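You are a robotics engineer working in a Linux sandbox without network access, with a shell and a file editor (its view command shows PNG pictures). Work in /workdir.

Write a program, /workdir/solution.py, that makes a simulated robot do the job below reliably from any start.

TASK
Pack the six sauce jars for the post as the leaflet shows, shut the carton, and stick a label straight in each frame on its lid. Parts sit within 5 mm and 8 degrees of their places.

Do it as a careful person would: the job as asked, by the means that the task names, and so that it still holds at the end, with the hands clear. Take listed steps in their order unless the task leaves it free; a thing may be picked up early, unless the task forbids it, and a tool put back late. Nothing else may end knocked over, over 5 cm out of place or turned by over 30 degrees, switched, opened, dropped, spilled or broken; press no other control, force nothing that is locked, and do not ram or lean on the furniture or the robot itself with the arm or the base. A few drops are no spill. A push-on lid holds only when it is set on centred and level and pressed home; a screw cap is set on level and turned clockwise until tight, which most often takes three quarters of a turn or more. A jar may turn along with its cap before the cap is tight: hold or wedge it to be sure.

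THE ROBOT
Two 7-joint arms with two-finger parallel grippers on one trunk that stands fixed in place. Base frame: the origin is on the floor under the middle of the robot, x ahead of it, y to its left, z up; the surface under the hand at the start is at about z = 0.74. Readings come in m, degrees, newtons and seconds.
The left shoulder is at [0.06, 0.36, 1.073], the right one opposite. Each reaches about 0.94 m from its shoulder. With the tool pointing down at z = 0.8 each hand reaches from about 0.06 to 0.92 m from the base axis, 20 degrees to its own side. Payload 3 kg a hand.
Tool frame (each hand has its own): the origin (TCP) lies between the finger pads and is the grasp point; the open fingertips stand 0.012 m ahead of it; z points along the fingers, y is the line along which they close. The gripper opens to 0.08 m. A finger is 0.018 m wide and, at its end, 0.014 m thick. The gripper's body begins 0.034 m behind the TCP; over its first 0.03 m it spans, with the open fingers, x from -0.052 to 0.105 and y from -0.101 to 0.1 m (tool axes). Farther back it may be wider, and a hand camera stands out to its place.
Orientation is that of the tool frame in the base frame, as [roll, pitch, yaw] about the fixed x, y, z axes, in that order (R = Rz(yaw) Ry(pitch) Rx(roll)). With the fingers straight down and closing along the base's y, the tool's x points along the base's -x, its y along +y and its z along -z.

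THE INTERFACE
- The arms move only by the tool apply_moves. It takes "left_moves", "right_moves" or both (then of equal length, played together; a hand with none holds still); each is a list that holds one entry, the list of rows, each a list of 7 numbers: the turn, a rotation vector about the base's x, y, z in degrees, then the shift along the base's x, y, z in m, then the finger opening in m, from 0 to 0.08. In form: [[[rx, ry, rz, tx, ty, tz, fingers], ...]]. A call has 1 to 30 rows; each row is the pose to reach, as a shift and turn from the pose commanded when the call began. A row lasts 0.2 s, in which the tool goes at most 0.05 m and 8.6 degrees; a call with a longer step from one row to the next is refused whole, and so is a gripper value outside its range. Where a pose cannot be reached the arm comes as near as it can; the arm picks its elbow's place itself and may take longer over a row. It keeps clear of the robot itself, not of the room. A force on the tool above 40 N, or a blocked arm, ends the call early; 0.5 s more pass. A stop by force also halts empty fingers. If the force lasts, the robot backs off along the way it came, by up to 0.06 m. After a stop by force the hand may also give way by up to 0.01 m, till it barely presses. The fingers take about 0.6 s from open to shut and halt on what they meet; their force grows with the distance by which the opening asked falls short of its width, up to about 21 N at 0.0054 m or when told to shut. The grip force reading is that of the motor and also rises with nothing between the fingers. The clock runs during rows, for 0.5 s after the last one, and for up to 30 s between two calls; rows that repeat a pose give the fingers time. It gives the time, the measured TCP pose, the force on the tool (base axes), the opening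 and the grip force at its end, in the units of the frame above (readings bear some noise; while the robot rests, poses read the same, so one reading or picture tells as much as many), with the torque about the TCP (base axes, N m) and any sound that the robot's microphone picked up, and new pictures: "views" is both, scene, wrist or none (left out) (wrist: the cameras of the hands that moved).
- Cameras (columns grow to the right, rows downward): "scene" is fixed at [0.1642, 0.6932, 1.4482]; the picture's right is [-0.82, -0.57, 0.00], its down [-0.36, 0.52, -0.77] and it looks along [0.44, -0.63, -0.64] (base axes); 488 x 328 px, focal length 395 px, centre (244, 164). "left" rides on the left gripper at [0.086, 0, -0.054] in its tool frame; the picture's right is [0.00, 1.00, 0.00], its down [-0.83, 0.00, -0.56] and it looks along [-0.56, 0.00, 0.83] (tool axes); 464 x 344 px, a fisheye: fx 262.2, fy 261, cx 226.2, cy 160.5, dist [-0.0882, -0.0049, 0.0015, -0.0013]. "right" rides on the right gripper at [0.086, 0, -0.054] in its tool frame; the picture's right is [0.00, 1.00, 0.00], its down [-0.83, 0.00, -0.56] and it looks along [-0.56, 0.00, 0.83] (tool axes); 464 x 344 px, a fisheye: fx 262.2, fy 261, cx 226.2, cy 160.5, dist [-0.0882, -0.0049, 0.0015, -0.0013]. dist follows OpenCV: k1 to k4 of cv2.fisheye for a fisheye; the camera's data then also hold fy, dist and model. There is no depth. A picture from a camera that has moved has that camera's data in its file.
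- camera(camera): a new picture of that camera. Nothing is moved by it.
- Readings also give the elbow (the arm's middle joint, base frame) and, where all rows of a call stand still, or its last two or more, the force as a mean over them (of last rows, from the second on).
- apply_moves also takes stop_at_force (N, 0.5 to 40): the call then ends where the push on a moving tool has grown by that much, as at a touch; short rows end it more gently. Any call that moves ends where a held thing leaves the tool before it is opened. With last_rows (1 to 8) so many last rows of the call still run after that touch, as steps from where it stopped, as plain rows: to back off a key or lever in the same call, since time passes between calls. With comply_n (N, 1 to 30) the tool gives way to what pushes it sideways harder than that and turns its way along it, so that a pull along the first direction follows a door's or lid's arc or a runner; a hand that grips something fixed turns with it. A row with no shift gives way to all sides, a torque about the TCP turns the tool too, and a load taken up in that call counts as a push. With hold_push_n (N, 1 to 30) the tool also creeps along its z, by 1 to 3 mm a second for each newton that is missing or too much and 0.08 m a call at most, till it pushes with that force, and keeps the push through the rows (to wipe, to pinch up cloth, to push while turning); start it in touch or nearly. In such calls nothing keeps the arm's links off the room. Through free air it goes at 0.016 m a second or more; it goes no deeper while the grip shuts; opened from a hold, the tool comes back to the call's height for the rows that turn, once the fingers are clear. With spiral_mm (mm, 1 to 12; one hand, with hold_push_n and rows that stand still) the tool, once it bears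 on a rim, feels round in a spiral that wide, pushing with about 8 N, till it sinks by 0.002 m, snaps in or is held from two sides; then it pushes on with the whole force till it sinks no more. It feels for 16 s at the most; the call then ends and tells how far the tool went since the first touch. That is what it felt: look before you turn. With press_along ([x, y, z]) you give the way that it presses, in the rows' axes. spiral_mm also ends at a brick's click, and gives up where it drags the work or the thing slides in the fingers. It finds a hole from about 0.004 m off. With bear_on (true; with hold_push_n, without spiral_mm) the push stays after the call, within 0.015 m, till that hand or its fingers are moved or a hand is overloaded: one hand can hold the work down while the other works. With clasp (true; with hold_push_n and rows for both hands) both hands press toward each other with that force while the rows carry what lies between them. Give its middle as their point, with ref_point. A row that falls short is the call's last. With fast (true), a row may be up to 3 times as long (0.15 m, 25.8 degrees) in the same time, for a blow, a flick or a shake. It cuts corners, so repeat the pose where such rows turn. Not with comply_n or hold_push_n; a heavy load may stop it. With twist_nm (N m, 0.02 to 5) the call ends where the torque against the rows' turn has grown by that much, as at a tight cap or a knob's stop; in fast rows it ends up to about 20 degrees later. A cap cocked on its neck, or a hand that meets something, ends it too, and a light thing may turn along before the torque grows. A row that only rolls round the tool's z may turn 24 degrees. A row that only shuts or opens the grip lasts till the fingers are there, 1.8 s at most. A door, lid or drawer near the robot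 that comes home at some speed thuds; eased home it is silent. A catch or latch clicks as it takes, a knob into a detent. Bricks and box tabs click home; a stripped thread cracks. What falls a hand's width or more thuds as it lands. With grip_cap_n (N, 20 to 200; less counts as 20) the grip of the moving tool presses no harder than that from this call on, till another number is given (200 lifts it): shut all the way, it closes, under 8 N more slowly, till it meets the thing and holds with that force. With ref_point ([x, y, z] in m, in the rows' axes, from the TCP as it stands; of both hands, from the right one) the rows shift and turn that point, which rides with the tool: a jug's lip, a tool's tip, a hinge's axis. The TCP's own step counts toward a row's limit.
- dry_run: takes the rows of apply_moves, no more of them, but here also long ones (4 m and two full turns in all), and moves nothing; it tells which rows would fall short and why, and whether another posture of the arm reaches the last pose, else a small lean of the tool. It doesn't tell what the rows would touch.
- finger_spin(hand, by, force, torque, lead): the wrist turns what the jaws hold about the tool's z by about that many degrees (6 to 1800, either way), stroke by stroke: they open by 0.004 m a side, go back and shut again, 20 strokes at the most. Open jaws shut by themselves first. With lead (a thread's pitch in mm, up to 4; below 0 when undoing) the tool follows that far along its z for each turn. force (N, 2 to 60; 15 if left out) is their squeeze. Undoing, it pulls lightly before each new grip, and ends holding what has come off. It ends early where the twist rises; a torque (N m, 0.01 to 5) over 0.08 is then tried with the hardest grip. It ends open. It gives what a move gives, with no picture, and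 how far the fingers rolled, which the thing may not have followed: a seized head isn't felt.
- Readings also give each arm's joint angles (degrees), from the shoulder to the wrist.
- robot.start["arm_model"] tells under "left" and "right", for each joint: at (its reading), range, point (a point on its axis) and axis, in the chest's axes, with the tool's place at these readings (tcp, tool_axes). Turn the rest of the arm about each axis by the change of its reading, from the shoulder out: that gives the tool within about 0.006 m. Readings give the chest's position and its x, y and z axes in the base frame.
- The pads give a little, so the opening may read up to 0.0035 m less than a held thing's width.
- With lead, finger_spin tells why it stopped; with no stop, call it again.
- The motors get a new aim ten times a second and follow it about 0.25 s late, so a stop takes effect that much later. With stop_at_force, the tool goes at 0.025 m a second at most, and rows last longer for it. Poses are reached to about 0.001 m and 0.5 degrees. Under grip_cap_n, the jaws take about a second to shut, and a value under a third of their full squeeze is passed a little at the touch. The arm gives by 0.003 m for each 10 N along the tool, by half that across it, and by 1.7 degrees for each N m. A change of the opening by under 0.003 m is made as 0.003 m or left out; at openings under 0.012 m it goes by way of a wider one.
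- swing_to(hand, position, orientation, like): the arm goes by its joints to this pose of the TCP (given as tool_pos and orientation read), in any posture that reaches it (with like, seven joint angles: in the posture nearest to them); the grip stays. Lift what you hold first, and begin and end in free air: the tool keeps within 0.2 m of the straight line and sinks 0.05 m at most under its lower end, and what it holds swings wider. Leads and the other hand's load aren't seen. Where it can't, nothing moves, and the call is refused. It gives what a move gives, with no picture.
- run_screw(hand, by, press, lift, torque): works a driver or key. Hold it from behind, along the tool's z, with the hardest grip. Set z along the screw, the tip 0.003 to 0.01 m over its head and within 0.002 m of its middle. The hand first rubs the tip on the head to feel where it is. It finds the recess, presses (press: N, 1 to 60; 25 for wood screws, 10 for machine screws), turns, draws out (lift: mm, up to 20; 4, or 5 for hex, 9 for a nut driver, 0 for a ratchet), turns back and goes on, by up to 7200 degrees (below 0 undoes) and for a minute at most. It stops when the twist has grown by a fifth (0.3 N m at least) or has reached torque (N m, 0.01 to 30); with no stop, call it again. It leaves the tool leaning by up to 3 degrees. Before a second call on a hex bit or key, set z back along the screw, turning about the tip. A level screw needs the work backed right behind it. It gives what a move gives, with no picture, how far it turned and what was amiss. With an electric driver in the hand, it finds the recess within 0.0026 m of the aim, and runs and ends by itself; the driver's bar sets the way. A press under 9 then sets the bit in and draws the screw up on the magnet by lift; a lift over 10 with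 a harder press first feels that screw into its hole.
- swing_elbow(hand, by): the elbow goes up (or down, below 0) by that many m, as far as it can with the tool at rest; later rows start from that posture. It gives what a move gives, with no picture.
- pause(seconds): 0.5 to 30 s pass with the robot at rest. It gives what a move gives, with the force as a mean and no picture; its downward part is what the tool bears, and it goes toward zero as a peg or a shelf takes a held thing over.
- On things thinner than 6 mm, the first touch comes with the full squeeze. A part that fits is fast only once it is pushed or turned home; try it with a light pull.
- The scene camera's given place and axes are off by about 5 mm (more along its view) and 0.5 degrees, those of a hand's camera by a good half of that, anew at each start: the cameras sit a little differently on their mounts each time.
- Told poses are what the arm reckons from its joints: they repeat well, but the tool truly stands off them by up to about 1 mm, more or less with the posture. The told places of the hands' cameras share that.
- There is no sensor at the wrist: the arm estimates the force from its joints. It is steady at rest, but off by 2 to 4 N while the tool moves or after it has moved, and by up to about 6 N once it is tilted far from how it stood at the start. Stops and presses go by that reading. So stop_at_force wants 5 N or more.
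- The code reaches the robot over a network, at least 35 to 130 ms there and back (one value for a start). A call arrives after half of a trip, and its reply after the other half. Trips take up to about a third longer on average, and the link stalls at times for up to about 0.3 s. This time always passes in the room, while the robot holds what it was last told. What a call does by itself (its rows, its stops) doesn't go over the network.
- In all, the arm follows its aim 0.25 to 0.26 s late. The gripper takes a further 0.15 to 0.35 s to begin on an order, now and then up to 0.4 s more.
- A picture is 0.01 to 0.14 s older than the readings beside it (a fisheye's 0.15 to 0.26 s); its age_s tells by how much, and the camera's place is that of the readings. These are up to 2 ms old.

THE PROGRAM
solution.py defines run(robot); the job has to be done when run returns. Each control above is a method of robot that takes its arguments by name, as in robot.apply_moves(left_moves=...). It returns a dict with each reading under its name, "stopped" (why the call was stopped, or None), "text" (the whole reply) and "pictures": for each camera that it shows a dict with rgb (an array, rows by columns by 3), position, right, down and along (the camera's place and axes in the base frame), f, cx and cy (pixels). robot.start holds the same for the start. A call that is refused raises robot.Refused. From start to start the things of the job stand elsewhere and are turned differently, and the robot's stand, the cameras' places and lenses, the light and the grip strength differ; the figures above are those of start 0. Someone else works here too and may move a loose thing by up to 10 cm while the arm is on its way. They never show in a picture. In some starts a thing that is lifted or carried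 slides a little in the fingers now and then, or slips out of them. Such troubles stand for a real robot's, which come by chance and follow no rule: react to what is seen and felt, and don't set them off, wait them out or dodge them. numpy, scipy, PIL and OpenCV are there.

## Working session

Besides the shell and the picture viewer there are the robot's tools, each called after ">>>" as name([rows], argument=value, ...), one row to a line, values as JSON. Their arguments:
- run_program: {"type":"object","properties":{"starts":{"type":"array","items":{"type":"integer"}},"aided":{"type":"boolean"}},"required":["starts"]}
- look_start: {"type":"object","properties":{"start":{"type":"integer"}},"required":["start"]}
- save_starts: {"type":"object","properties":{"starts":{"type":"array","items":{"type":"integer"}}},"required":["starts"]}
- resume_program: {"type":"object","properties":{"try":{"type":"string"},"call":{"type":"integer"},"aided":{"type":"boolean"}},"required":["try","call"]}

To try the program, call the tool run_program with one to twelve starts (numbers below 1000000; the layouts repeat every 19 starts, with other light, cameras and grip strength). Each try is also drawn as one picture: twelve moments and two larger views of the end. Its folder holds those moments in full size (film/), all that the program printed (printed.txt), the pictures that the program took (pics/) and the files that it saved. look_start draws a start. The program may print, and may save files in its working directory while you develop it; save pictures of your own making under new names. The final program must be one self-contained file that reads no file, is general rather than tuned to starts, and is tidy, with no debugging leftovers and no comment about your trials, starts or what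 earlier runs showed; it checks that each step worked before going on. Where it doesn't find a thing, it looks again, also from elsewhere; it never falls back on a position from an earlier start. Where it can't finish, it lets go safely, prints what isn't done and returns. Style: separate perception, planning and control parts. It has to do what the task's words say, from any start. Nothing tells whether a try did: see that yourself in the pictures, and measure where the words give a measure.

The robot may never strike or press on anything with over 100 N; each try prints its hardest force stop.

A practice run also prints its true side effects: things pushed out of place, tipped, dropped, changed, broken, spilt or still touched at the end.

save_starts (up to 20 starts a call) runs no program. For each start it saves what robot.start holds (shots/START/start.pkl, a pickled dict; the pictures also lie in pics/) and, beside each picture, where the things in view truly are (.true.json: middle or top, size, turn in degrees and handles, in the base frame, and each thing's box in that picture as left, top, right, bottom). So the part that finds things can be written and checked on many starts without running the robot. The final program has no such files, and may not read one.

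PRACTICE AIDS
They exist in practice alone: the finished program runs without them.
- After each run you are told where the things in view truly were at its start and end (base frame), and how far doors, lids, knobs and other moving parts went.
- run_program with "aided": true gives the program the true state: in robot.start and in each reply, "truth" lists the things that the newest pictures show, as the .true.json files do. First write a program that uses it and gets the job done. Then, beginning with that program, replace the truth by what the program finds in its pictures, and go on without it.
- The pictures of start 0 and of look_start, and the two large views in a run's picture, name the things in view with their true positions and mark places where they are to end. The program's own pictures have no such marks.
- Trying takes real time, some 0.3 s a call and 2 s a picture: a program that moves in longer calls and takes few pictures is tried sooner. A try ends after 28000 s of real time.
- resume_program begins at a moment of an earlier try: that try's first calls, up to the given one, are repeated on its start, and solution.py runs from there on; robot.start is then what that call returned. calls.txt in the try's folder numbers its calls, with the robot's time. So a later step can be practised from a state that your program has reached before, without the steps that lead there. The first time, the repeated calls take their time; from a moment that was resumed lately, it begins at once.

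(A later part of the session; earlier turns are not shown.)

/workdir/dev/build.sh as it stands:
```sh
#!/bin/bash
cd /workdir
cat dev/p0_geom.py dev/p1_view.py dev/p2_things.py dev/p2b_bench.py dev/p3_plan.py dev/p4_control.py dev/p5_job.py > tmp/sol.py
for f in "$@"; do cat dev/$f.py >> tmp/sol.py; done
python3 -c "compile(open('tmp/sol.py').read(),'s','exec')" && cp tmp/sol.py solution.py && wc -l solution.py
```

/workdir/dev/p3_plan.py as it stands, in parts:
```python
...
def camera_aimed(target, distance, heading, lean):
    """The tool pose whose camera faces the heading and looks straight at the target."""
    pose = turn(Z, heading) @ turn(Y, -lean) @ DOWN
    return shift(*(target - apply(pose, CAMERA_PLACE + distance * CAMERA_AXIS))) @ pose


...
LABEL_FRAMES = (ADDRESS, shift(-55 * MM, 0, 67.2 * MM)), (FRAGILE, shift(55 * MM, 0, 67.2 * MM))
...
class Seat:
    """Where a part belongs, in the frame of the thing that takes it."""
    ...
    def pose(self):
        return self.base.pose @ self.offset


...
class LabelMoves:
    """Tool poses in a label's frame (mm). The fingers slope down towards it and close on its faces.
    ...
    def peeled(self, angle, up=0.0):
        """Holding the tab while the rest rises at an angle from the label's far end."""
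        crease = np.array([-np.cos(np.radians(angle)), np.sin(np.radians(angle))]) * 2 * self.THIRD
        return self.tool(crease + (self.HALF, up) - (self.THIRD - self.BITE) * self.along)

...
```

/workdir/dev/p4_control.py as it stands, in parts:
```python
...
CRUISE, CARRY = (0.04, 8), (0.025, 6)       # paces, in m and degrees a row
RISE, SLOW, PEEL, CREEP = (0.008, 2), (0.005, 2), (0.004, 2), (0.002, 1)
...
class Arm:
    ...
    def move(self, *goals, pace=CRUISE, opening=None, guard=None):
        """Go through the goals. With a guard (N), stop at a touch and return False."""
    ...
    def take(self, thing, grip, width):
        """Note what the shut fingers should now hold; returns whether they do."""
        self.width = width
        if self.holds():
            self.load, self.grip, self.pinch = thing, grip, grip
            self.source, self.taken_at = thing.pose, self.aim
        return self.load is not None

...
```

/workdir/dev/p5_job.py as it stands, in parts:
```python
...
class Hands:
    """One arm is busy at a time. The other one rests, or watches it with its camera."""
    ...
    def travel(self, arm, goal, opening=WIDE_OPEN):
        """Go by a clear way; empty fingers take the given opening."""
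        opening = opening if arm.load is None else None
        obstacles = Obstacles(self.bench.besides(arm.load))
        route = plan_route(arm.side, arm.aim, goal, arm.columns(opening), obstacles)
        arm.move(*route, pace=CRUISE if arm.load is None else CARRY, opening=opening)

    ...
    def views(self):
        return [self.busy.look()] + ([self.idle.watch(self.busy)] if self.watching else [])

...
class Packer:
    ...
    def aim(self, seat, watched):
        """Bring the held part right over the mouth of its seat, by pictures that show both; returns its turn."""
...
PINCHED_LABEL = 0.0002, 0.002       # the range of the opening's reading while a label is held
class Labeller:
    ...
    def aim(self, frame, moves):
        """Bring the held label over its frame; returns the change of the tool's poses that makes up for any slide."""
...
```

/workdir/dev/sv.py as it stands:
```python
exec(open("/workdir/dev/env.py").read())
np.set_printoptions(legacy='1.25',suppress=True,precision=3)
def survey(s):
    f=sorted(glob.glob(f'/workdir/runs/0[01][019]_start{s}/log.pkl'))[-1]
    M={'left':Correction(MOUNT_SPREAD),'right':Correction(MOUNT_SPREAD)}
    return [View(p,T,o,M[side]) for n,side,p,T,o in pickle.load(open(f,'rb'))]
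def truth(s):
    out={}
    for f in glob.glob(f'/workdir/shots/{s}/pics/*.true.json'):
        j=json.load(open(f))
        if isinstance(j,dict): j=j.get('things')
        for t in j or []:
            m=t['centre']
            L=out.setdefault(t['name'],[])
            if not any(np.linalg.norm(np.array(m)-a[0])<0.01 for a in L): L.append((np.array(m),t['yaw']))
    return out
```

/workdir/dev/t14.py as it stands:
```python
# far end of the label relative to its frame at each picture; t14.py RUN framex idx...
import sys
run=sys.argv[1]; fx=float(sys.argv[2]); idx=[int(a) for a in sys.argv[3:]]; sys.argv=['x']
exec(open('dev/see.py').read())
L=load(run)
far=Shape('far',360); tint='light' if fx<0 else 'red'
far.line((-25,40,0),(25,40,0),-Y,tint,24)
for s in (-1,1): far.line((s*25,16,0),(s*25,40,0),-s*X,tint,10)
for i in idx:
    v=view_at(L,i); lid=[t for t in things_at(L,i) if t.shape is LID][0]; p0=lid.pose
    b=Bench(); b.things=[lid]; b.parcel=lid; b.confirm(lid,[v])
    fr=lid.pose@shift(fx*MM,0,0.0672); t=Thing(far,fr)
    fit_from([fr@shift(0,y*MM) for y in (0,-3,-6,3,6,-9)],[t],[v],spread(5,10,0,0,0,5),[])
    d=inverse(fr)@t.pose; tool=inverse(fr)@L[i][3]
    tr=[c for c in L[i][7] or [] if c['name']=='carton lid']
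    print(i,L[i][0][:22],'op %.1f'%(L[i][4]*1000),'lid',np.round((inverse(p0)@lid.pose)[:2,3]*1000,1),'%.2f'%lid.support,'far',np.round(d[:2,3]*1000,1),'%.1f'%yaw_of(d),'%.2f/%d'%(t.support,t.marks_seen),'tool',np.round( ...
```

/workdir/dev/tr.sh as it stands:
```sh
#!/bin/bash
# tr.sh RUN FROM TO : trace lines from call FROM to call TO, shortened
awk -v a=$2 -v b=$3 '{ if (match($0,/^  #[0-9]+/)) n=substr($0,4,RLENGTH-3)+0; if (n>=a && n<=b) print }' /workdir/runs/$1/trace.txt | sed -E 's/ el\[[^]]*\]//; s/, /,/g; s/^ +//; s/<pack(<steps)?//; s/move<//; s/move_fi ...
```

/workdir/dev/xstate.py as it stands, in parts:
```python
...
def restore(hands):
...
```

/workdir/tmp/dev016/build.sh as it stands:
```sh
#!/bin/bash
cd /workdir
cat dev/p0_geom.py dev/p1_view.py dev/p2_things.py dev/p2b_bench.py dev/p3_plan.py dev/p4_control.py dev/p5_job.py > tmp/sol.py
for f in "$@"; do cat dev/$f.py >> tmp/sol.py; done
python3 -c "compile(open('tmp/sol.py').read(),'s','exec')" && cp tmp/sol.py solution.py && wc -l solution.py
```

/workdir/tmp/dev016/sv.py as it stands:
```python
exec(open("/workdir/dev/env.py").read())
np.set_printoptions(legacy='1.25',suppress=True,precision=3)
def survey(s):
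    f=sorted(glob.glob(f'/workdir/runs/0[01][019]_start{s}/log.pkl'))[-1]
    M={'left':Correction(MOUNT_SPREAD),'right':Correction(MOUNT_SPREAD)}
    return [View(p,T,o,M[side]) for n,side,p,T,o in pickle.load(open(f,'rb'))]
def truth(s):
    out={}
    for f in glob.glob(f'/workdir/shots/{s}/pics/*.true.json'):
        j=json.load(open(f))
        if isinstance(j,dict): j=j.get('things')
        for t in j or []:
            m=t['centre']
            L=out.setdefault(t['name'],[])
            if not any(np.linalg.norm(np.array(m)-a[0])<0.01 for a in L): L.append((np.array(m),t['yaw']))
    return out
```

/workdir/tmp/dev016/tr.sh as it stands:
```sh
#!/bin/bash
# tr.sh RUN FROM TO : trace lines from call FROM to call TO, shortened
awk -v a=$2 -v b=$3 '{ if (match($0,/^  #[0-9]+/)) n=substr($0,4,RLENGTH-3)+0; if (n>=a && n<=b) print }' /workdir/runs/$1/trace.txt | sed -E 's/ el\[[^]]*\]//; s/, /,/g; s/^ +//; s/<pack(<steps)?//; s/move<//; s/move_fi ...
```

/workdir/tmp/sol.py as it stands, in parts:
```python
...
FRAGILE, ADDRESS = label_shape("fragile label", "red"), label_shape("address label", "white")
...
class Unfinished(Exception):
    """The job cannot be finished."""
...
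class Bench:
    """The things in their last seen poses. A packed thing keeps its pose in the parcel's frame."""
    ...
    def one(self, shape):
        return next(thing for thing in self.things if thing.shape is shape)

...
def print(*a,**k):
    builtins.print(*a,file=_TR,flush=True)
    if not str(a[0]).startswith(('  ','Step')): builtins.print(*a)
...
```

```bash
cd /workdir; sed -i 's/^run=sys.argv\[1\]/RUN_=sys.argv[1]/; s/L=load(run)/L=load(RUN_)/' dev/t14.py; cat dev/see.py; python3 dev/t14.py 020_start13 -55 3 4 5 6 7 8 9 10; python3 dev/t14.py 022_start13 -55 2 3 4 5 6 7 8 9 10
```

```text
# see.py RUN scale idx...  draws the believed things (as of the next picture when idx ends with +) on logged pictures
exec(open('dev/sv.py').read())
SH={s.name:s for s in (CARTON,PAD,RACK,SLEEVE,JAR,LID,FEEDER,LEAFLET,LONG,SHORT,FRAGILE,ADDRESS)}
def load(run): return pickle.load(open(glob.glob(f'/workdir/runs/{run}/log.pkl')[0],'rb'))
def view_at(L,i):
    n,side,p,T,o,m,ths,tr=L[i]; M=Correction(MOUNT_SPREAD); M.pose=m; return View(p,T,o,M)
def things_at(L,i):
    out=[]
    for n,p,*f in L[i][6]:
        out.append(Thing(SH[n],p.copy()))
        if f and f[0]: out[-1].look=SH[n].squeezed(f[0]*(SH[n].soft_width or 1)*MM)
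    return out
if __name__=='__main__' and sys.argv[0].endswith('see.py'):
    L=load(sys.argv[1]); sc=float(sys.argv[2]); ims=[]
    for a in sys.argv[3:]:
        i=int(a.rstrip('+-')); v=view_at(L,i); ths=[] if a.endswith('-') else things_at(L,min(i+a.count('+'),len(L)-1))
        im=draw(v,[t for t in ths if len(t.shape.points) and t.shape not in (RACK,FEEDER)],ths,scale=2,crop=False)
        im=cv2.resize(im,None,fx=sc/2,fy=sc/2,interpolation=cv2.INTER_AREA)
        cv2.putText(im,f'{i} {L[i][0]} {L[i][1][0]}',(5,16),0,0.5,(0,255,255),1); ims.append(im)
    sheet(ims,'tmp/a.png',1900)
3 move<lay<leaflet_steps op 0.3 lid [-0.1  0.5] 0.79 far [ 1.  -3.4] 0.1 0.88/42 tool [ -1.9 -22.1  27.9] 
4 move<lay<leaflet_steps op 0.3 lid [-0.4  0.7] 0.75 far [ 0.6 -2.1] 0.2 0.95/44 tool [ -1.3 -22.9  16.2] 
5 move<lay<leaflet_steps op 0.3 lid [-0.4  0.6] 0.73 far [ 0.6 -2. ] 0.2 0.95/44 tool [ -1.3 -22.9  16.2] 
6 move_fingers<lay<leafl op 8.8 lid [-0.4 -0.1] 0.80 far [ 0.4 -2.1] -0.0 0.88/40 tool [ -1.3 -19.6  18.1] 
7 move_fingers<lay<leafl op 25.9 lid [-0.1 -0.3] 0.81 far [ 0.3 -2. ] -0.3 1.00/31 tool [ -1.1 -11.7  22. ] 
8 move<lay<leaflet_steps op 25.9 lid [-0.4 -2.7] 0.78 far [ 0.4 -2.9] -0.3 1.00/29 tool [  0.6 -13.4  12.7] 
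9 move_fingers<set_finge op 59.8 lid [-0.1 -2.5] 0.78 far [ 0.1 -2.8] -0.5 0.95/22 tool [  0.3 -13.4  12.8] 
10 move<lay<leaflet_steps op 59.8 lid [-0.2 -3.1] 0.93 far [-0.2 -3.1] 0.1 1.00/44 tool [ -0.5 -12.8 102.5] 
2 set_fingers<open_one_f op 6.6 lid [0.4 1.2] 0.75 far [ 0.1 -3.6] -0.1 1.00/40 tool [ -1.1 -21.2  21.5] [0.627, 0.049, 0.815]
3 set_fingers<open_one_f op 19.9 lid [ 0.2 -1.7] 0.76 far [ 0.1 -3.5] -0.2 1.00/31 tool [ -1.6 -12.5  24.3] [0.625, 0.05, 0.815]
4 move<let_go<leaflet_st op 25.9 lid [ 0.8 -2. ] 0.70 far [-0.1 -4.1] -0.1 1.00/32 tool [ -1.3 -17.6  16.7] [0.625, 0.049, 0.815]
5 move<let_go<leaflet_st op 25.9 lid [ 1.  -1.9] 0.70 far [-0.2 -4.1] 0.1 1.00/30 tool [ -1.3 -16.4  16.7] [0.625, 0.049, 0.815]
6 move<let_go<leaflet_st op 25.9 lid [ 1.1 -2. ] 0.74 far [ 0.  -3.8] 0.3 1.00/31 tool [ -1.3 -16.2  14.2] [0.625, 0.049, 0.815]
7 set_fingers<open_one_f op 31.8 lid [ 1. -1.] 0.71 far [-0.  -3.9] 0.4 1.00/32 tool [ -0.7 -21.4  14.6] [0.626, 0.049, 0.815]
8 set_fingers<open_one_f op 43.7 lid [ 0.9 -0.3] 0.78 far [-0.1 -3.9] 0.3 1.00/30 tool [ -1.1 -28.1  15. ] [0.626, 0.049, 0.815]
9 move<let_go<leaflet_st op 50.0 lid [ 0.8 -0.6] 0.92 far [-0.4 -3.9] 0.4 1.00/44 tool [ -0.2 -30.7 105.2] [0.627, 0.049, 0.815]
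10 views<press_on<leaflet op 0.0 lid [ 0.9 -0.2] 0.89 far [-0.3 -4.2] 0.3 1.00/44 tool [-0.9 -0.4 71.7] [0.627, 0.049, 0.815]
```

```bash
cd /workdir; cat dev/lab.sh; dev/lab.sh 022_start13 200 | head -90
```

```text
#!/bin/bash
# lab.sh RUN : the label part of a trace
n=$(grep -m1 "stick address" /workdir/runs/$1/trace.txt | awk '{print $4}' | tr -d :)
/workdir/dev/tr.sh $1 $n 9999 ${2:-170} | grep -v "press_on<stick n\|travel<\|set_fingers<lay\|fit_pair lid"
```

```bash
cd /workdir; cat dev/tr.sh; cat runs/022_start13/trace.txt | cut -c1-220 | head -90; cat dev/tail.py
```

```text
#!/bin/bash
# tr.sh RUN FROM TO : trace lines from call FROM to call TO, shortened
awk -v a=$2 -v b=$3 '{ if (match($0,/^  #[0-9]+/)) n=substr($0,4,RLENGTH-3)+0; if (n>=a && n<=b) print }' /workdir/runs/$1/trace.txt | sed -E 's/ el\[[^]]*\]//; s/, /,/g; s/^ +//; s/<pack(<steps)?//; s/move<//; s/move_fingers<//; s/-0\.0([] ,])/0\1/g; s/([[ ,])0\.0([] ,])/\10\2/g; s/-?1(79\.[7-9]|80\.0) /180 /; s/ -> None//; s/foam pad/pad/; s/ divider//; s/net sleeve/sleeve/; s/sauce jar/jar/' | grep -v "^#[0-9]* PIC.* watch" | cut -c1-${4:-190}
Step: restore.
  #1 t846.8 r move<travel<use n16 [420.2 -460.4 1039.4 | 179.9 0.0 -179.8] e[0.2, -0.4, -0.6] F[-1.0, 0.9, 0.9] op0.0798 gf0.1 el[-0.04, -0.55, 1.32] 
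  #2 t849.1 l move<travel<aim n9 [629.9 105.0 935.4 | -179.9 0.3 86.3] e[-0.0, -0.1, 0.2] F[3.2, 2.4, 0.8] op0.0003 gf44.8 el[0.25, 0.3, 1.33] 
  #3 t852.9 r move<travel<post_watcher n16 [444.6 -28.4 972.4 | -180.0 36.9 -150.0] e[-0.5, -0.3, -0.5] F[0.1, -0.1, -0.3] op0.0798 gf0.0 el[0.13, -0.33, 1.39] 
  #4 PIC 0 l views<locate_parcel<aim
  #5 PIC 1 r watch<views<locate_parcel
    confirm lid -> True sup 0.77/264 [626.4 50.2 764.0 | -0.0 -0.0 -93.9] moved [-0.1 0.1 0.0 | -0.0 -0.0 -0.0] TRUE-est [0.6, -0.2, -0.0] yaw -0.1
    fit_pair address label -> True sup 0.80/45 [629.8 104.1 898.7 | -90.1 0.5 -93.7] moved [0.7 0.7 0.0 | -0.0 0.0 0.8] TRUE-est [0.2, -0.1, 7.3] yaw -0.7
    fit_pair lid -> True sup 0.76/263 [626.4 50.2 764.0 | -0.0 -0.0 -93.9] TRUE-est [0.6, -0.2, -0.0] yaw -0.1
    slide address label [-1.2 0.0 0.7 | 0.0 0.8 0.0]
  #6 t855.5 l move<lay<leaflet_steps n7 [638.2 105.9 916.6 | 154.8 0.7 85.9] e[0.5, 0.1, -0.2] F[1.5, -0.3, 0.8] op0.0003 gf43.6 el[0.23, 0.29, 1.34] 
  #7 t860.6 l move<lay<leaflet_steps n23 [607.9 107.8 860.2 | 154.8 0.7 85.9] e[0.5, -0.1, 0.3] F[3.3, 0.3, 2.3] op0.0003 gf43.4 el[0.24, 0.27, 1.33] 
  #8 t862.6 l move<lay<leaflet_steps n7 [606.4 107.7 851.1 | 154.8 0.7 85.9] e[-0.5, -0.2, -0.3] F[1.0, -0.2, 1.7] op0.0003 gf43.9 el[0.25, 0.26, 1.32] 
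  #9 t864.2 l set_fingers<open_one_finger<let_go n3 [610.0 107.2 852.7 | 154.9 0.7 85.9] e[0.3, -0.5, -0.0] F[1.4, 1.1, 0.9] op0.0066 gf0.1 el[0.25, 0.26, 1.32] 
  #10 PIC 2 l set_fingers<open_one_finger<let_go
  #11 t865.9 l set_fingers<open_one_finger<let_go n3 [612.1 107.7 854.0 | 154.9 0.7 85.9] e[-0.5, 0.2, -0.1] F[0.4, -1.9, -0.9] op0.0129 gf0.5 el[0.25, 0.26, 1.32] 
  #12 t867.2 l set_fingers<open_one_finger<let_go n3 [615.8 107.4 855.5 | 154.9 0.7 85.9] e[0.2, 0.1, 0.0] F[1.3, 0.3, -0.6] op0.0199 gf0.0 el[0.25, 0.27, 1.32] 
  #13 PIC 3 l set_fingers<open_one_finger<let_go
  #14 t868.7 l set_fingers<open_one_finger<let_go n3 [618.4 106.8 856.9 | 154.9 0.7 85.9] e[-0.1, -0.3, 0.1] F[0.8, 1.7, -0.1] op0.0259 gf0.3 el[0.25, 0.27, 1.32] 
  #15 t875.2 l move<let_go<leaflet_steps n30 [610.3 106.8 847.9 | -175.9 -0.1 86.0] e[-0.6, 0.4, -0.3] F[1.4, 0.4, 1.3] op0.0259 gf0.0 el[0.28, 0.3, 1.3] 
  #16 PIC 4 l move<let_go<leaflet_steps
  #17 t876.3 l move<let_go<leaflet_steps n2 [611.6 106.6 847.9 | -175.9 -0.1 86.0] e[0.7, 0.2, -0.3] F[1.1, 0.0, -0.3] op0.0259 gf0.1 el[0.28, 0.3, 1.3] 
  #18 PIC 5 l move<let_go<leaflet_steps
  #19 t877.8 l move<let_go<leaflet_steps n6 [611.7 106.5 845.4 | -175.9 -0.1 86.0] e[0.8, 0.1, 4.2] F[0.4, 1.0, 0.8] op0.0259 gf0.1 el[0.29, 0.3, 1.3] ["stopped in row 4 (left hand): the force on the tool changed by as m
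  #20 PIC 6 l move<let_go<leaflet_steps
  #21 t879.5 l set_fingers<open_one_finger<let_go n3 [608.0 106.5 845.8 | -175.9 -0.1 86.0] e[-0.7, -0.2, 0.2] F[0.5, 1.8, 2.0] op0.0318 gf0.1 el[0.28, 0.3, 1.31] 
  #22 PIC 7 l set_fingers<open_one_finger<let_go
  #23 t881.1 l set_fingers<open_one_finger<let_go n3 [605.3 106.8 845.9 | -175.9 -0.1 86.0] e[-0.4, -0.1, 0.1] F[1.9, 0.7, 0.8] op0.0378 gf0.1 el[0.28, 0.3, 1.31] 
  #24 t882.7 l set_fingers<open_one_finger<let_go n3 [602.4 107.5 846.2 | -175.9 -0.1 86.0] e[-0.3, 0.4, 0.2] F[2.0, 1.5, 1.0] op0.0437 gf0.0 el[0.28, 0.3, 1.31] 
  #25 PIC 8 l set_fingers<open_one_finger<let_go
  #26 t884.1 l set_fingers<open_one_finger<let_go n3 [598.9 107.1 846.4 | -176.0 -0.1 86.0] e[-0.8, -0.2, 0.1] F[1.3, 0.9, 0.4] op0.05 gf0.1 el[0.28, 0.3, 1.31] 
  #27 t887.5 l move<let_go<leaflet_steps n14 [599.7 107.0 936.4 | -175.9 -0.1 86.0] e[0.2, -0.3, 0.1] F[1.0, 0.4, -0.5] op0.05 gf0.0 el[0.24, 0.31, 1.34] 
  #28 PIC 9 l move<let_go<leaflet_steps
  #29 t889.1 l set_fingers<let_go<leaflet_steps n2 [599.7 107.1 936.3 | -175.9 -0.1 86.0] e[0.2, -0.1, -0.0] F[1.0, 0.4, -0.6] op0.0 gf34.0 el[0.24, 0.31, 1.34] 
  #30 t891.3 l move<press_on<leaflet_steps n8 [656.1 103.4 848.9 | 180.0 0.0 86.5] e[-0.6, 0.1, -0.3] F[2.6, 0.2, -0.3] op0.0 gf33.9 el[0.3, 0.3, 1.29] 
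  #31 t893.1 l move<press_on<leaflet_steps n8 [656.6 103.4 843.6 | 180.0 0.0 86.5] e[-0.1, 0.1, 6.4] F[1.7, 1.2, 1.5] op0.0 gf34.1 el[0.3, 0.3, 1.28] ["stopped in row 6 (left hand): the force on the tool changed by as mu
  #32 t895.0 l move<press_on<leaflet_steps n7 [656.6 103.2 867.7 | 180.0 0.0 86.0] e[-0.1, -0.1, -0.5] F[1.7, -0.4, 0.9] op0.0 gf34.0 el[0.29, 0.3, 1.29] 
  #33 t896.8 l move<press_on<leaflet_steps n6 [630.4 104.9 848.7 | 180.0 0.0 86.0] e[0.3, -0.2, -0.5] F[1.0, 0.8, 1.1] op0.0 gf34.1 el[0.29, 0.3, 1.3] 
  #34 t898.8 l move<press_on<leaflet_steps n8 [630.2 104.6 843.7 | 180.0 0.0 86.0] e[0.1, -0.5, 6.5] F[3.0, -1.1, 2.7] op0.0 gf33.6 el[0.29, 0.3, 1.3] ["stopped in row 7 (left hand): the force on the tool changed by as m
  #35 t900.7 l move<press_on<leaflet_steps n7 [630.1 105.2 868.1 | 180.0 0.0 86.0] e[0.0, 0.1, -0.1] F[1.3, 1.7, -1.3] op0.0 gf34.4 el[0.28, 0.3, 1.31] 
  #36 t902.5 l move<press_on<leaflet_steps n6 [603.6 106.9 848.9 | 180.0 0.0 86.0] e[0.1, -0.0, -0.3] F[2.0, 1.0, 1.6] op0.0 gf33.8 el[0.27, 0.31, 1.31] 
  #37 t904.3 l move<press_on<leaflet_steps n8 [603.3 107.0 843.5 | 180.0 0.0 86.0] e[-0.2, 0.1, 6.3] F[0.4, 2.4, 5.3] op0.0 gf33.8 el[0.28, 0.3, 1.31] ["stopped in row 6 (left hand): the force on the tool changed by as m
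  #38 t906.2 l move<press_on<leaflet_steps n7 [604.3 106.8 868.2 | 180.0 0.0 86.5] e[0.8, -0.1, -0.0] F[-0.3, 1.4, -0.1] op0.0 gf33.8 el[0.26, 0.31, 1.32] 
  #39 t907.6 l move<press_on<leaflet_steps n4 [630.4 105.1 902.9 | 180.0 0.0 86.5] e[0.3, -0.0, -0.3] F[0.0, 0.2, -0.2] op0.0 gf34.5 el[0.26, 0.31, 1.32] 
  #40 PIC 10 l views<press_on<leaflet_steps
  #41 PIC 11 r watch<views<press_on
    confirm lid -> True sup 0.79/248 [626.1 49.4 764.0 | -0.0 -0.0 -94.8] moved [0.9 -0.2 0.0 | -0.0 -0.0 -1.0] TRUE-est [0.9, -0.4, -0.0] yaw -0.2
    confirm address label -> True sup 1.00/64 [626.4 104.8 831.2 | -0.0 -0.0 -94.3] moved [-0.3 -4.4 0.0 | -0.0 -0.0 0.6] TRUE-est [0.6, 0.2, -0.2] yaw 0.3
straight True
Step: the fragile label.
  STATE after call 41: stick fragile label
  #42 t912.4 r move<travel<use n16 [419.4 -460.5 1040.4 | 180.0 0.0 179.8] e[-0.6, -0.5, 0.4] F[-0.8, 0.8, 0.8] op0.0798 gf0.1 el[-0.04, -0.58, 1.29] 
  #43 t915.8 l move<travel<approach n14 [862.7 262.1 880.3 | 148.8 13.7 103.6] e[-0.4, -0.0, 0.2] F[2.5, 1.6, 0.7] op0.0437 gf0.0 el[0.35, 0.35, 1.22] 
  #44 PIC 12 l locate<approach<peel
    confirm fragile label -> True sup 1.00/52 [892.7 275.9 826.0 | 0.0 -0.0 -68.3] moved [-1.9 1.6 0.0 | 0.0 -0.0 0.0] TRUE-est [0.3, 0.1, -1.0] yaw 0.3
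  #45 t919.9 l move<pinch_tab<peel n17 [875.0 269.1 830.3 | 148.8 13.7 103.6] e[-0.1, 0.2, 0.2] F[2.3, 1.4, 0.0] op0.0437 gf0.1 el[0.37, 0.35, 1.18] 
  #46 t922.9 l move<pinch_tab<peel n12 [886.0 273.6 850.5 | 148.8 13.7 103.6] e[0.2, 0.4, -0.0] F[2.3, 0.7, 0.6] op0.0437 gf0.1 el[0.37, 0.36, 1.18] 
  #47 t924.2 l set_fingers<pinch_tab<peel n3 [883.7 272.9 849.3 | 148.8 13.7 103.6] e[-0.0, 0.5, -0.1] F[3.5, 1.5, 1.6] op0.0374 gf0.0 el[0.37, 0.35, 1.18] 
  #48 t925.8 l set_fingers<pinch_tab<peel n3 [881.7 271.7 847.7 | 149.0 14.2 103.7] e[-0.0, 0.2, -0.5] F[3.4, 1.6, 2.8] op0.0315 gf0.2 el[0.37, 0.36, 1.18] 
  #49 t927.3 l set_fingers<pinch_tab<peel n3 [879.8 270.5 847.5 | 149.0 14.2 103.7] e[0.1, -0.2, 0.4] F[4.3, 0.8, 2.9] op0.0255 gf0.0 el[0.37, 0.35, 1.18] 
  #50 t928.9 l set_fingers<pinch_tab<peel n3 [878.0 269.9 846.5 | 149.3 13.7 103.4] e[0.3, -0.0, 0.6] F[4.4, 0.2, 2.2] op0.0185 gf0.0 el[0.37, 0.36, 1.18] 
  #51 t930.3 l set_fingers<pinch_tab<peel n3 [875.8 269.6 844.3 | 149.3 13.7 103.4] e[0.2, 0.5, -0.4] F[2.9, -0.1, 0.7] op0.0126 gf0.1 el[0.37, 0.35, 1.18] 
  #52 t932.1 l set_fingers<pinch_tab<peel n3 [873.4 267.9 843.3 | 148.9 13.8 103.4] e[-0.2, -0.4, -0.1] F[2.0, 4.3, 0.6] op0.007 gf0.3 el[0.37, 0.35, 1.19] 
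  #53 t933.7 l set_fingers<pinch_tab<peel n3 [871.4 267.3 842.2 | 148.8 13.7 103.3] e[-0.2, -0.2, -0.0] F[4.1, 1.9, 4.5] op0.0007 gf44.3 el[0.37, 0.35, 1.19] 
  #54 t934.6 l set_fingers<pinch_tab<peel n2 [871.3 267.3 842.4 | 148.9 13.8 103.3] e[-0.3, -0.2, 0.2] F[2.7, 1.5, 3.9] op0.0003 gf43.8 el[0.37, 0.35, 1.19] 
  #55 t941.2 l move<peel<stick n30 [893.6 276.2 915.8 | 149.0 13.8 103.9] e[0.0, -0.1, -0.4] F[2.9, 0.2, 1.4] op0.0003 gf43.5 el[0.36, 0.36, 1.21] 
  #56 t942.6 l move<peel<stick n4 [893.6 275.9 923.2 | 148.9 13.8 103.8] e[0.0, -0.4, -0.5] F[1.7, 0.6, 2.2] op0.0003 gf43.7 el[0.36, 0.36, 1.21] 
  #57 t949.5 l move<travel<aim n28 [621.5 -5.4 937.1 | -179.7 16.2 85.1] e[0.0, 0.0, -0.1] F[1.5, 1.8, 0.9] op0.0003 gf44.6 el[0.28, 0.31, 1.31] 
  #58 t953.1 r move<travel<post_watcher n15 [425.3 -144.2 988.7 | -180.0 36.9 -140.0] e[-0.3, 0.1, -0.0] F[0.5, 0.5, -0.9] op0.0798 gf0.0 el[0.1, -0.48, 1.38] 
  #59 PIC 13 l views<locate_parcel<aim
  #60 PIC 14 r watch<views<locate_parcel
    confirm lid -> True sup 0.70/247 [626.0 49.5 764.0 | -0.0 -0.0 -94.8] moved [-0.1 -0.1 0.0 | -0.0 -0.0 0.1] TRUE-est [1.0, -0.5, -0.0] yaw -0.2
    fit_pair fragile label -> True sup 0.77/43 [621.4 -5.1 903.0 | -90.3 0.1 -95.0] moved [-0.4 -3.9 0.0 | 0.0 0.1 0.3] TRUE-est [-0.4, -0.9, 8.0] yaw -0.0
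    fit_pair lid -> True sup 0.70/247 [626.0 49.5 764.0 | -0.0 -0.0 -94.8] TRUE-est [1.0, -0.5, -0.0] yaw -0.2
    slide fragile label [-0.9 0.0 -3.8 | -0.0 0.3 0.1]
  #61 t955.5 l move<lay<stick n7 [629.9 -6.1 914.5 | 154.5 14.9 78.5] e[-0.1, 0.1, 0.0] F[2.7, 0.6, 1.0] op0.0003 gf43.9 el[0.27, 0.29, 1.32] 
  #62 t960.9 l move<lay<stick n24 [599.8 -3.5 858.5 | 153.9 14.9 78.3] e[0.0, 0.2, 1.0] F[2.8, -0.1, 5.5] op0.0003 gf43.9 el[0.27, 0.26, 1.3] 
  #63 t962.7 l move<lay<stick n6 [599.5 -3.4 852.4 | 153.8 14.9 78.3] e[0.2, 0.3, 0.6] F[1.3, 0.6, 5.9] op0.0007 gf44.0 el[0.27, 0.26, 1.3] 
  #64 t964.0 l set_fingers<open_one_finger<let_go n3 [602.1 -3.8 853.1 | 154.1 14.5 78.3] e[0.4, -0.0, 0.0] F[2.3, 2.6, 1.9] op0.0056 gf0.1 el[0.27, 0.26, 1.3] 
  #65 t965.6 l set_fingers<open_one_finger<let_go n3 [603.8 -4.4 854.1 | 154.1 14.5 78.3] e[-0.2, -0.4, -0.1] F[1.7, 2.0, 1.0] op0.0105 gf0.1 el[0.27, 0.26, 1.3] 
  #66 t967.2 l set_fingers<open_one_finger<let_go n3 [606.1 -4.2 855.4 | 154.1 14.5 78.3] e[-0.2, -0.0, 0.1] F[1.6, 1.6, 0.7] op0.0157 gf0.0 el[0.28, 0.26, 1.3] 
  #67 PIC 15 l set_fingers<open_one_finger<let_go
  #68 t968.6 l set_fingers<open_one_finger<let_go n3 [608.9 -4.7 856.7 | 154.1 14.5 78.3] e[0.3, -0.3, 0.4] F[2.9, 0.2, -0.7] op0.0206 gf0.0 el[0.28, 0.26, 1.3] 
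  #69 t975.2 l move<let_go<stick n30 [605.5 -3.8 850.0 | -178.7 16.2 85.5] e[0.1, 0.2, -0.8] F[1.8, -0.2, 0.2] op0.0206 gf0.0 el[0.31, 0.31, 1.28] 
  #70 PIC 16 l move<let_go<stick
  #71 t976.8 l move<let_go<stick n5 [605.5 -3.7 850.1 | -175.8 15.8 86.3] e[0.5, 0.3, -0.1] F[0.4, 0.3, 0.9] op0.0206 gf0.0 el[0.31, 0.31, 1.27] 
  #72 PIC 17 l move<let_go<stick
  #73 t978.5 l move<let_go<stick n6 [605.4 -3.8 847.2 | -176.1 15.7 86.3] e[0.4, 0.2, 4.0] F[3.2, 0.7, 0.3] op0.0206 gf0.1 el[0.31, 0.31, 1.27] ["stopped in row 5 (left hand): the force on the tool changed by as much as 
  #74 PIC 18 l move<let_go<stick
  #75 t980.2 l set_fingers<open_one_finger<let_go n3 [603.3 -3.4 847.4 | -176.1 15.7 86.3] e[0.8, 0.2, 0.0] F[3.8, 0.2, 0.8] op0.0266 gf0.1 el[0.31, 0.31, 1.27] 


# ---- development logging ----
import pickle, time, sys
import builtins
_TR=open('trace.txt','w')
def print(*a,**k):
    builtins.print(*a,file=_TR,flush=True)
    if not str(a[0]).startswith(('  ','Step')): builtins.print(*a)
_LOG=[]; _T={'t':0.0,'truth':{}}
def _desc(T):
    e=Rotation.from_matrix(T[:3,:3]).as_euler('xyz',degrees=True)
    return '[%.1f %.1f %.1f | %.1f %.1f %.1f]'%(*(T[:3,3]*1000),*e)
def _caller(n=2):
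    f=sys._getframe(n); out=[]
    while f and len(out)<3:
        if not f.f_code.co_name.startswith(('_','<')): out.append(f.f_code.co_name)
        f=f.f_back
    return '<'.join(out)
_play0=Arm._play
def _play(self,poses,openings,**kw):
    rb=self.robot; box={}
    class R:
        Refused=rb.Refused
        def apply_moves(s,**k):
            box['r']=rb.apply_moves(**k); _T['n']=_T.get('n',0)+1; return box['r']
    self.robot=R()
    try: _play0(self,poses,openings,**kw)
    finally:
        self.robot=rb
        if 'r' in box:
            r=box['r']; s=self.side; _T['t']=r['t']
            extra=[l[:170] for l in r['text'].split('\n') if l and not l.startswith(('left_','right_','t:','chest','stops so far','truth','left joints allow','right joints allow'))]
            print(f"  #{_T['n']} t{r['t']} {s[0]} {_caller()} n{len(poses)} {_desc(self.pose)} e{np.round((self.pose[:3,3]-poses[-1][:3,3])*1000,1).tolist()} F{r[s+'_wrist_force']} op{self.opening} gf{self.squeeze} el{np.round(r[s+'_elbow'],2).tolist()} {extra or ''}")
Arm._play=_play
_look0=Arm.look
def _look(self):
    r=self.robot.camera(camera=self.side); _T['n']=_T.get('n',0)+1
    v=View(r['pictures'][self.side],self.pose,self.opening,self.mount); v.index=len(_LOG)
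    P=_T.get('packer')
    _LOG.append((_caller(),self.side,r['pictures'][self.side],self.pose,self.opening,self.mount.pose.copy(),[(t.shape.name,t.pose.copy(),None if t.look is t.shape else np.abs(t.look.points[:,1]).max()/np.abs(t.shape.points[:,1]).max()) for t in P.bench.things],r.get('truth')))
    if r.get('truth'): _T['truth']=r['truth']
    print(f"  #{_T['n']} PIC {v.index} {self.side[0]} {_caller()}")
    return v
Arm.look=_look
def _true(thing):
    name={'carton':'jar carton','lid':'carton lid'}.get(thing.shape.name,thing.shape.name)
    c=[t for t in _T['truth'] or [] if t['name']==name and 'centre' in t]
    if not c: return ''
    mid=apply(thing.pose,[0,0,{'lid':0.051}.get(thing.shape.name,thing.shape.tops[:,2].max()/2)])
    t=min(c,key=lambda t:np.linalg.norm(np.array(t['centre'])-mid))
    return ' TRUE-est %s yaw %.1f'%(np.round((np.array(t['centre'])-mid)*1000,1).tolist(),wrap(t.get('yaw',0)-yaw_of(thing.pose),180) if thing.shape.period else 0)
def _wrap(name):
    f=getattr(Bench,name)
    def g(self,thing,*a,**k):
        before=thing.pose.copy(); r=f(self,thing,*a,**k)
        if _caller().startswith('review') and r and flat_distance(before,thing.pose)<0.005: return r
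        for t in [thing]+([a[0]] if name=='fit_pair' else []):
            print(f"    {name} {t.shape.name} -> {r} sup {t.support:.2f}/{t.marks_seen} {_desc(t.pose)}"+(f" moved {_desc(inverse(before)@t.pose)}" if t is thing else '')+_true(t))
        return r
    setattr(Bench,name,g)
for _n in ('confirm','search','fit_pair'): _wrap(_n)
_misfit0=misfit
def misfit(shape,pose,wanted):
    r=_misfit0(shape,pose,wanted); print(f"    misfit {shape.name} {_caller()} aside {r[0]*1000:.1f} high {r[1]*1000:.1f} lean {r[2]:.1f} {_desc(inverse(wanted)@pose)}"); return r
_init0=Hands.__init__
def _init(self,*a): _init0(self,*a); _T['packer']=self
Hands.__init__=_init
_cal0=Hands.calibrate
def _cal(self,side):
    if side=='right':
        for t in self.bench.things: print('    stock',t.shape.name,f'{t.support:.2f}',_desc(t.pose))
    _cal0(self,side); print('    mount',side,_desc(self.arms[side].mount.pose),self.bench.one(PAD).support)
Hands.calibrate=_cal
def _state(P):
    th=P.bench.things
    return dict(things=[(t.shape.name,t.pose,t.level) for t in th],packed={th.index(t):o for t,o in P.bench.packed.items()},spots=P.bench.spots,
                arms={s:(a.mount.pose,a.aim,a.asked) for s,a in P.arms.items()},busy=P.busy.side)
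_STATES={}
def _mark(cls,name):
    f=getattr(cls,name)
    def g(self,*a,**k):
        _STATES[_T.get('n',0)]=(name,a[0].name,_state(self.hands)); print(f"  STATE after call {_T.get('n',0)}: {name} {a[0].name}")
        return f(self,*a,**k)
    setattr(cls,name,g)
_mark(Packer,'pack_one'); _mark(Labeller,'stick')
_held0=Bench.fit_held
def _held(self,thing,base,views,tool,pinch):
    r=_held0(self,thing,base,views,tool,pinch); print(f"    slide {thing.shape.name} {_desc(inverse(tool)@thing.pose@inverse(pinch))}"); return r
Bench.fit_held=_held
_run0=run
def run(robot):
    np.set_printoptions(legacy='1.25',suppress=True)
    try: _run0(robot)
    except Exception:
        import traceback; print(traceback.format_exc()[-900:])
    finally: pickle.dump(_LOG,open('log.pkl','wb')); pickle.dump(_STATES,open('states.pkl','wb')); print('cpu',time.process_time())
```

```bash
cd /workdir; cat > dev/xlabel.py <<'EOF'


def leaflet_steps(hands, flaws):
    bench, labeller = hands.bench, Labeller(hands)
    yield "restore"
    restore(hands); arm=hands.busy; label=bench.one(ADDRESS); moves=LabelMoves('left',65,0); arm.asked=0.0
    assert arm.take(label,moves.grip,PINCHED_LABEL)
    frame=Seat(bench.parcel,LABEL_FRAMES[0][1])
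    slide=labeller.aim(frame,moves)
    # side view
    hands.travel(hands.idle, camera_aimed(frame.pose[:3,3]+0.01*Z, 0.25, 86, 40))
    for a,up in ((65,16),(65,4),(65,0),(55,0),(45,0),(35,0),(25,0),(15,0),(8,0),(0,0),(15,0),(35,0),(55,0),(65,10)):
        arm.move(frame.pose@moves.peeled(a,up)@slide,pace=CARRY if up>10 else PEEL); hands.views()
    raise Unfinished('x')
def run(robot):
    np.set_printoptions(legacy='1.25',suppress=True)
    try:
        for s in leaflet_steps(Hands(robot,Bench()),[]): pass
    except Exception:
        import traceback; print(traceback.format_exc()[-500:])
    finally: pickle.dump(_LOG,open('log.pkl','wb'))
EOF
dev/build.sh tail xstate xlabel; cat dev/crop.py; cut -c1-300 dev/xstate.py | tail -20
```

```text
2024 solution.py
# crop.py RUN x0 y0 x1 y1 scale idx...
import sys,pickle,glob,cv2,numpy as np
run=sys.argv[1]; x0,y0,x1,y1=map(int,sys.argv[2:6]); sc=float(sys.argv[6])
L=pickle.load(open(glob.glob(f'/workdir/runs/{run}/log.pkl')[0],'rb')); ims=[]
for a in sys.argv[7:]:
    e=L[int(a)]; im=e[2]['rgb'][y0:y1,x0:x1,::-1].astype(np.float32)/255
    im=(np.clip(im*1.25,0,1)**0.75*255).astype(np.uint8); im=cv2.resize(im,None,fx=sc,fy=sc,interpolation=cv2.INTER_CUBIC)
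    cv2.putText(im,f'{a} {e[0][:14]} {e[4]*1000:.1f}',(3,14),0,0.45,(0,255,255),1); ims.append(im)
n=max(1,1900//ims[0].shape[1])
while len(ims)%n and len(ims)>n: ims.append(np.zeros_like(ims[0]))
cv2.imwrite('/workdir/tmp/a.png',np.vstack([np.hstack(ims[i:i+n]) for i in range(0,len(ims),n)]))

_ST={'things': [['lid', [[-0.0667196503869506, 0.9977717616029446, 0.0, 0.6262543609460863], [-0.9977717616029446, -0.0667196503869506, 0.0, 0.05017493800992728], [0.0, 0.0, 1.0, 0.7640000029867672], [0.0, 0.0, 0.0, 1.0]], 0.74], ['rack', [[-0.16689652394085647, 0.9859744166541338, -5.89363368591105
def restore(hands):
    SH={s.name:s for s in (CARTON,PAD,RACK,SLEEVE,JAR,LID,FEEDER,LEAFLET,LONG,SHORT,FRAGILE,ADDRESS)}; b=hands.bench
    b.things=[Thing(SH[n],np.array(p)) for n,p,l in _ST['things']]
    for t,(n,p,l) in zip(b.things,_ST['things']): t.level=l
    b.packed={b.things[i]:np.array(o) for i,o in _ST['packed'].items()}; b.spots=[np.array(s) for s in _ST['spots']]
    b.parcel=next((t for t in b.things if t.shape is CARTON),None) or b.one(LID)
    for s,(m,aim,asked) in _ST['arms'].items(): hands.arms[s].mount.pose=np.array(m)
    if hands.busy.side!=_ST['busy']: hands.busy,hands.idle=hands.idle,hands.busy
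```

>>> resume_program(try="018_start13", call=377, aided=true)

```text
start 13: the program ran to its end; ended at 884 s after 48 calls; force stops 0; side effects: jp bill is still touched; picture: runs/023_start13/film.png
truly, at the start (base frame, m): jar carton middle [0.626, 0.053, 0.763], turned -95.0 degrees; foam pad middle [0.428, 0.075, 0.745], turned -100.0 degrees; long divider middle [0.44, 0.285, 0.764], turned -100.0 degrees; short divider middle [0.399, 0.292, 0.764], turned -100.0 degrees; short divider middle [0.357, 0.299, 0.764], turned -100.0 degrees; net sleeve middle [0.375, -0.087, 0.764], turned 94.0 degrees; sauce jar middle [0.548, -0.115, 0.775], turned -140.0 degrees; net sleeve middle [0.36, -0.169, 0.764], turned -153.0 degrees; sauce jar middle [0.547, -0.196, 0.775], turned -117.0 degrees; net sleeve middle [0.368, -0.28, 0.764], turned 124.0 degrees; sauce jar middle [0.585, -0.269, 0.775], turned 169.0 degrees; net sleeve middle [0.465, -0.11, 0.764], turned -8.0 degrees; sauce jar middle [0.661, -0.098, 0.775], turned -65.0 degrees; net sleeve middle [0.454, -0.197, 0.764], turned 155.0 degrees; sauce jar middle [0.695, -0.218, 0.775], turned -77.0 degrees; net sleeve middle [0.713, -0.292, 0.764], turned 6.0 degrees
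truly, at the end (base frame, m): jar carton middle [0.626, 0.049, 0.763], turned -94.0 degrees; carton lid middle [0.625, 0.05, 0.815], turned 86.0 degrees; address label middle [0.649, 0.104, 0.883], turned -94.0 degrees; fragile label middle [0.893, 0.276, 0.825], turned -68.0 degrees; leaflet middle [0.852, -0.012, 0.873], turned -88.0 degrees; divider stand middle [0.398, 0.292, 0.749], turned -100.0 degrees; label feeder middle [0.894, 0.319, 0.782], turned -68.0 degrees
Traceback (most recent call last):
  File "solution.py", line 2021, in run
    for s in leaflet_steps(Hands(robot,Bench()),[]): pass
             ~~~~~~~~~~~~~^^^^^^^^^^^^^^^^^^^^^^^^^
  File "solution.py", line 2017, in leaflet_steps
    raise Unfinished('x')
<run_path>.Unfinished: x
```

```bash
cd /workdir; python3 dev/t14.py 023_start13 -55 4 6 8 10 12 14 16 18 20 22 24 26 | cut -c1-140; python3 dev/crop.py 023_start13 130 60 340 230 1.8 3 5 7 9 11 13 15 17 19 21 23 25 27 29
```

```text
4 views<leaflet_steps<ru op 0.3 lid [-0.1  0.3] 0.90 far [-0.   0.6] 3.1 0.50/44 tool [-1.2  7.3 73.6] [0.627, 0.05, 0.815]
6 views<leaflet_steps<ru op 0.3 lid [-0.1  0.3] 0.87 far [ 7.8 -0.9] 3.1 0.77/44 tool [-1.6  7.3 69.2] [0.627, 0.05, 0.815]
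8 views<leaflet_steps<ru op 0.3 lid [0.1 0. ] 0.90 far [0.4 8.2] 0.0 0.57/44 tool [-1.  0. 65.] [0.627, 0.05, 0.815]
10 views<leaflet_steps<ru op 0.3 lid [0.1 0.3] 0.93 far [  3.1 -10.9] -0.3 0.57/44 tool [-1.  -7.9 59.1] [0.627, 0.05, 0.815]
12 views<leaflet_steps<ru op 0.3 lid [0.  0.4] 0.86 far [ 1.2 -8.8] -0.3 0.59/44 tool [ -1.3 -13.8  52.1] [0.627, 0.05, 0.815]
14 views<leaflet_steps<ru op 0.3 lid [0.  0.3] 0.87 far [ 2.5 -7.3] -0.2 0.66/44 tool [ -0.7 -18.6  44.4] [0.627, 0.05, 0.815]
16 views<leaflet_steps<ru op 0.3 lid [-0.1  0.2] 0.86 far [ 1.8 -5.4] 0.1 0.77/39 tool [ -1.5 -21.5  34.9] [0.627, 0.05, 0.815]
18 views<leaflet_steps<ru op 0.3 lid [-0.1  0.2] 0.82 far [ 1.3 -5. ] 0.4 0.93/41 tool [ -0.8 -23.1  28.8] [0.627, 0.05, 0.815]
20 views<leaflet_steps<ru op 0.3 lid [-0.1  0.7] 0.74 far [ 0.3 -3.3] -0.0 1.00/44 tool [ -0.9 -23.6  20.9] [0.627, 0.05, 0.815]
22 views<leaflet_steps<ru op 0.3 lid [-0.3 -1.6] 0.91 far [ 1.9 -3.2] 0.1 0.77/39 tool [ -0.9 -19.6  34.7] [0.625, 0.05, 0.815]
24 views<leaflet_steps<ru op 0.3 lid [-0.1 -1.6] 0.85 far [1.3 8.3] -0.2 0.61/44 tool [ -1.8 -12.2  51.8] [0.625, 0.05, 0.815]
26 views<leaflet_steps<ru op 0.3 lid [ 0.1 -1.7] 0.88 far [ 7.6 -9.3] 3.3 0.77/44 tool [-1.8  0.7 64.9] [0.625, 0.05, 0.815]
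```

View /workdir/tmp/a.png

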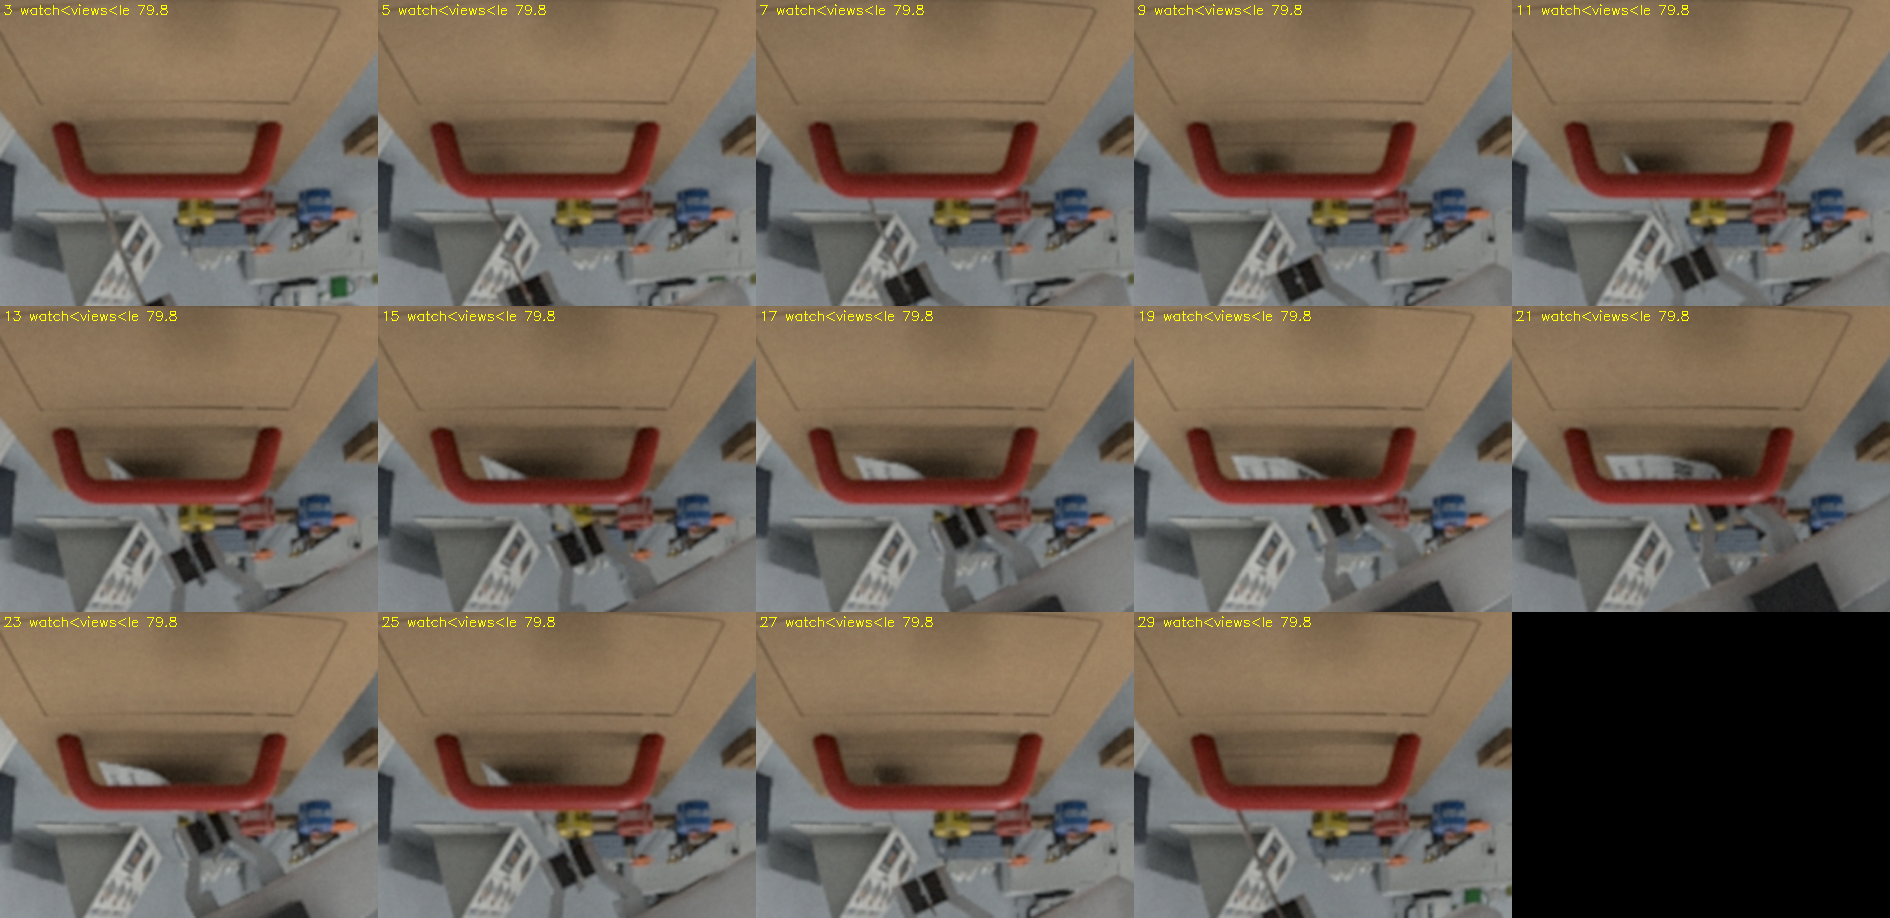

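```bash
cd /workdir; python3 dev/crop.py 023_start13 165 125 295 205 4.8 13 15 17 19 21 23; cp tmp/a.png tmp/b.png;  python3 dev/crop.py 023_start13 130 70 330 250 3 14 16 18 20 22 24
```

```text
(no output)
```

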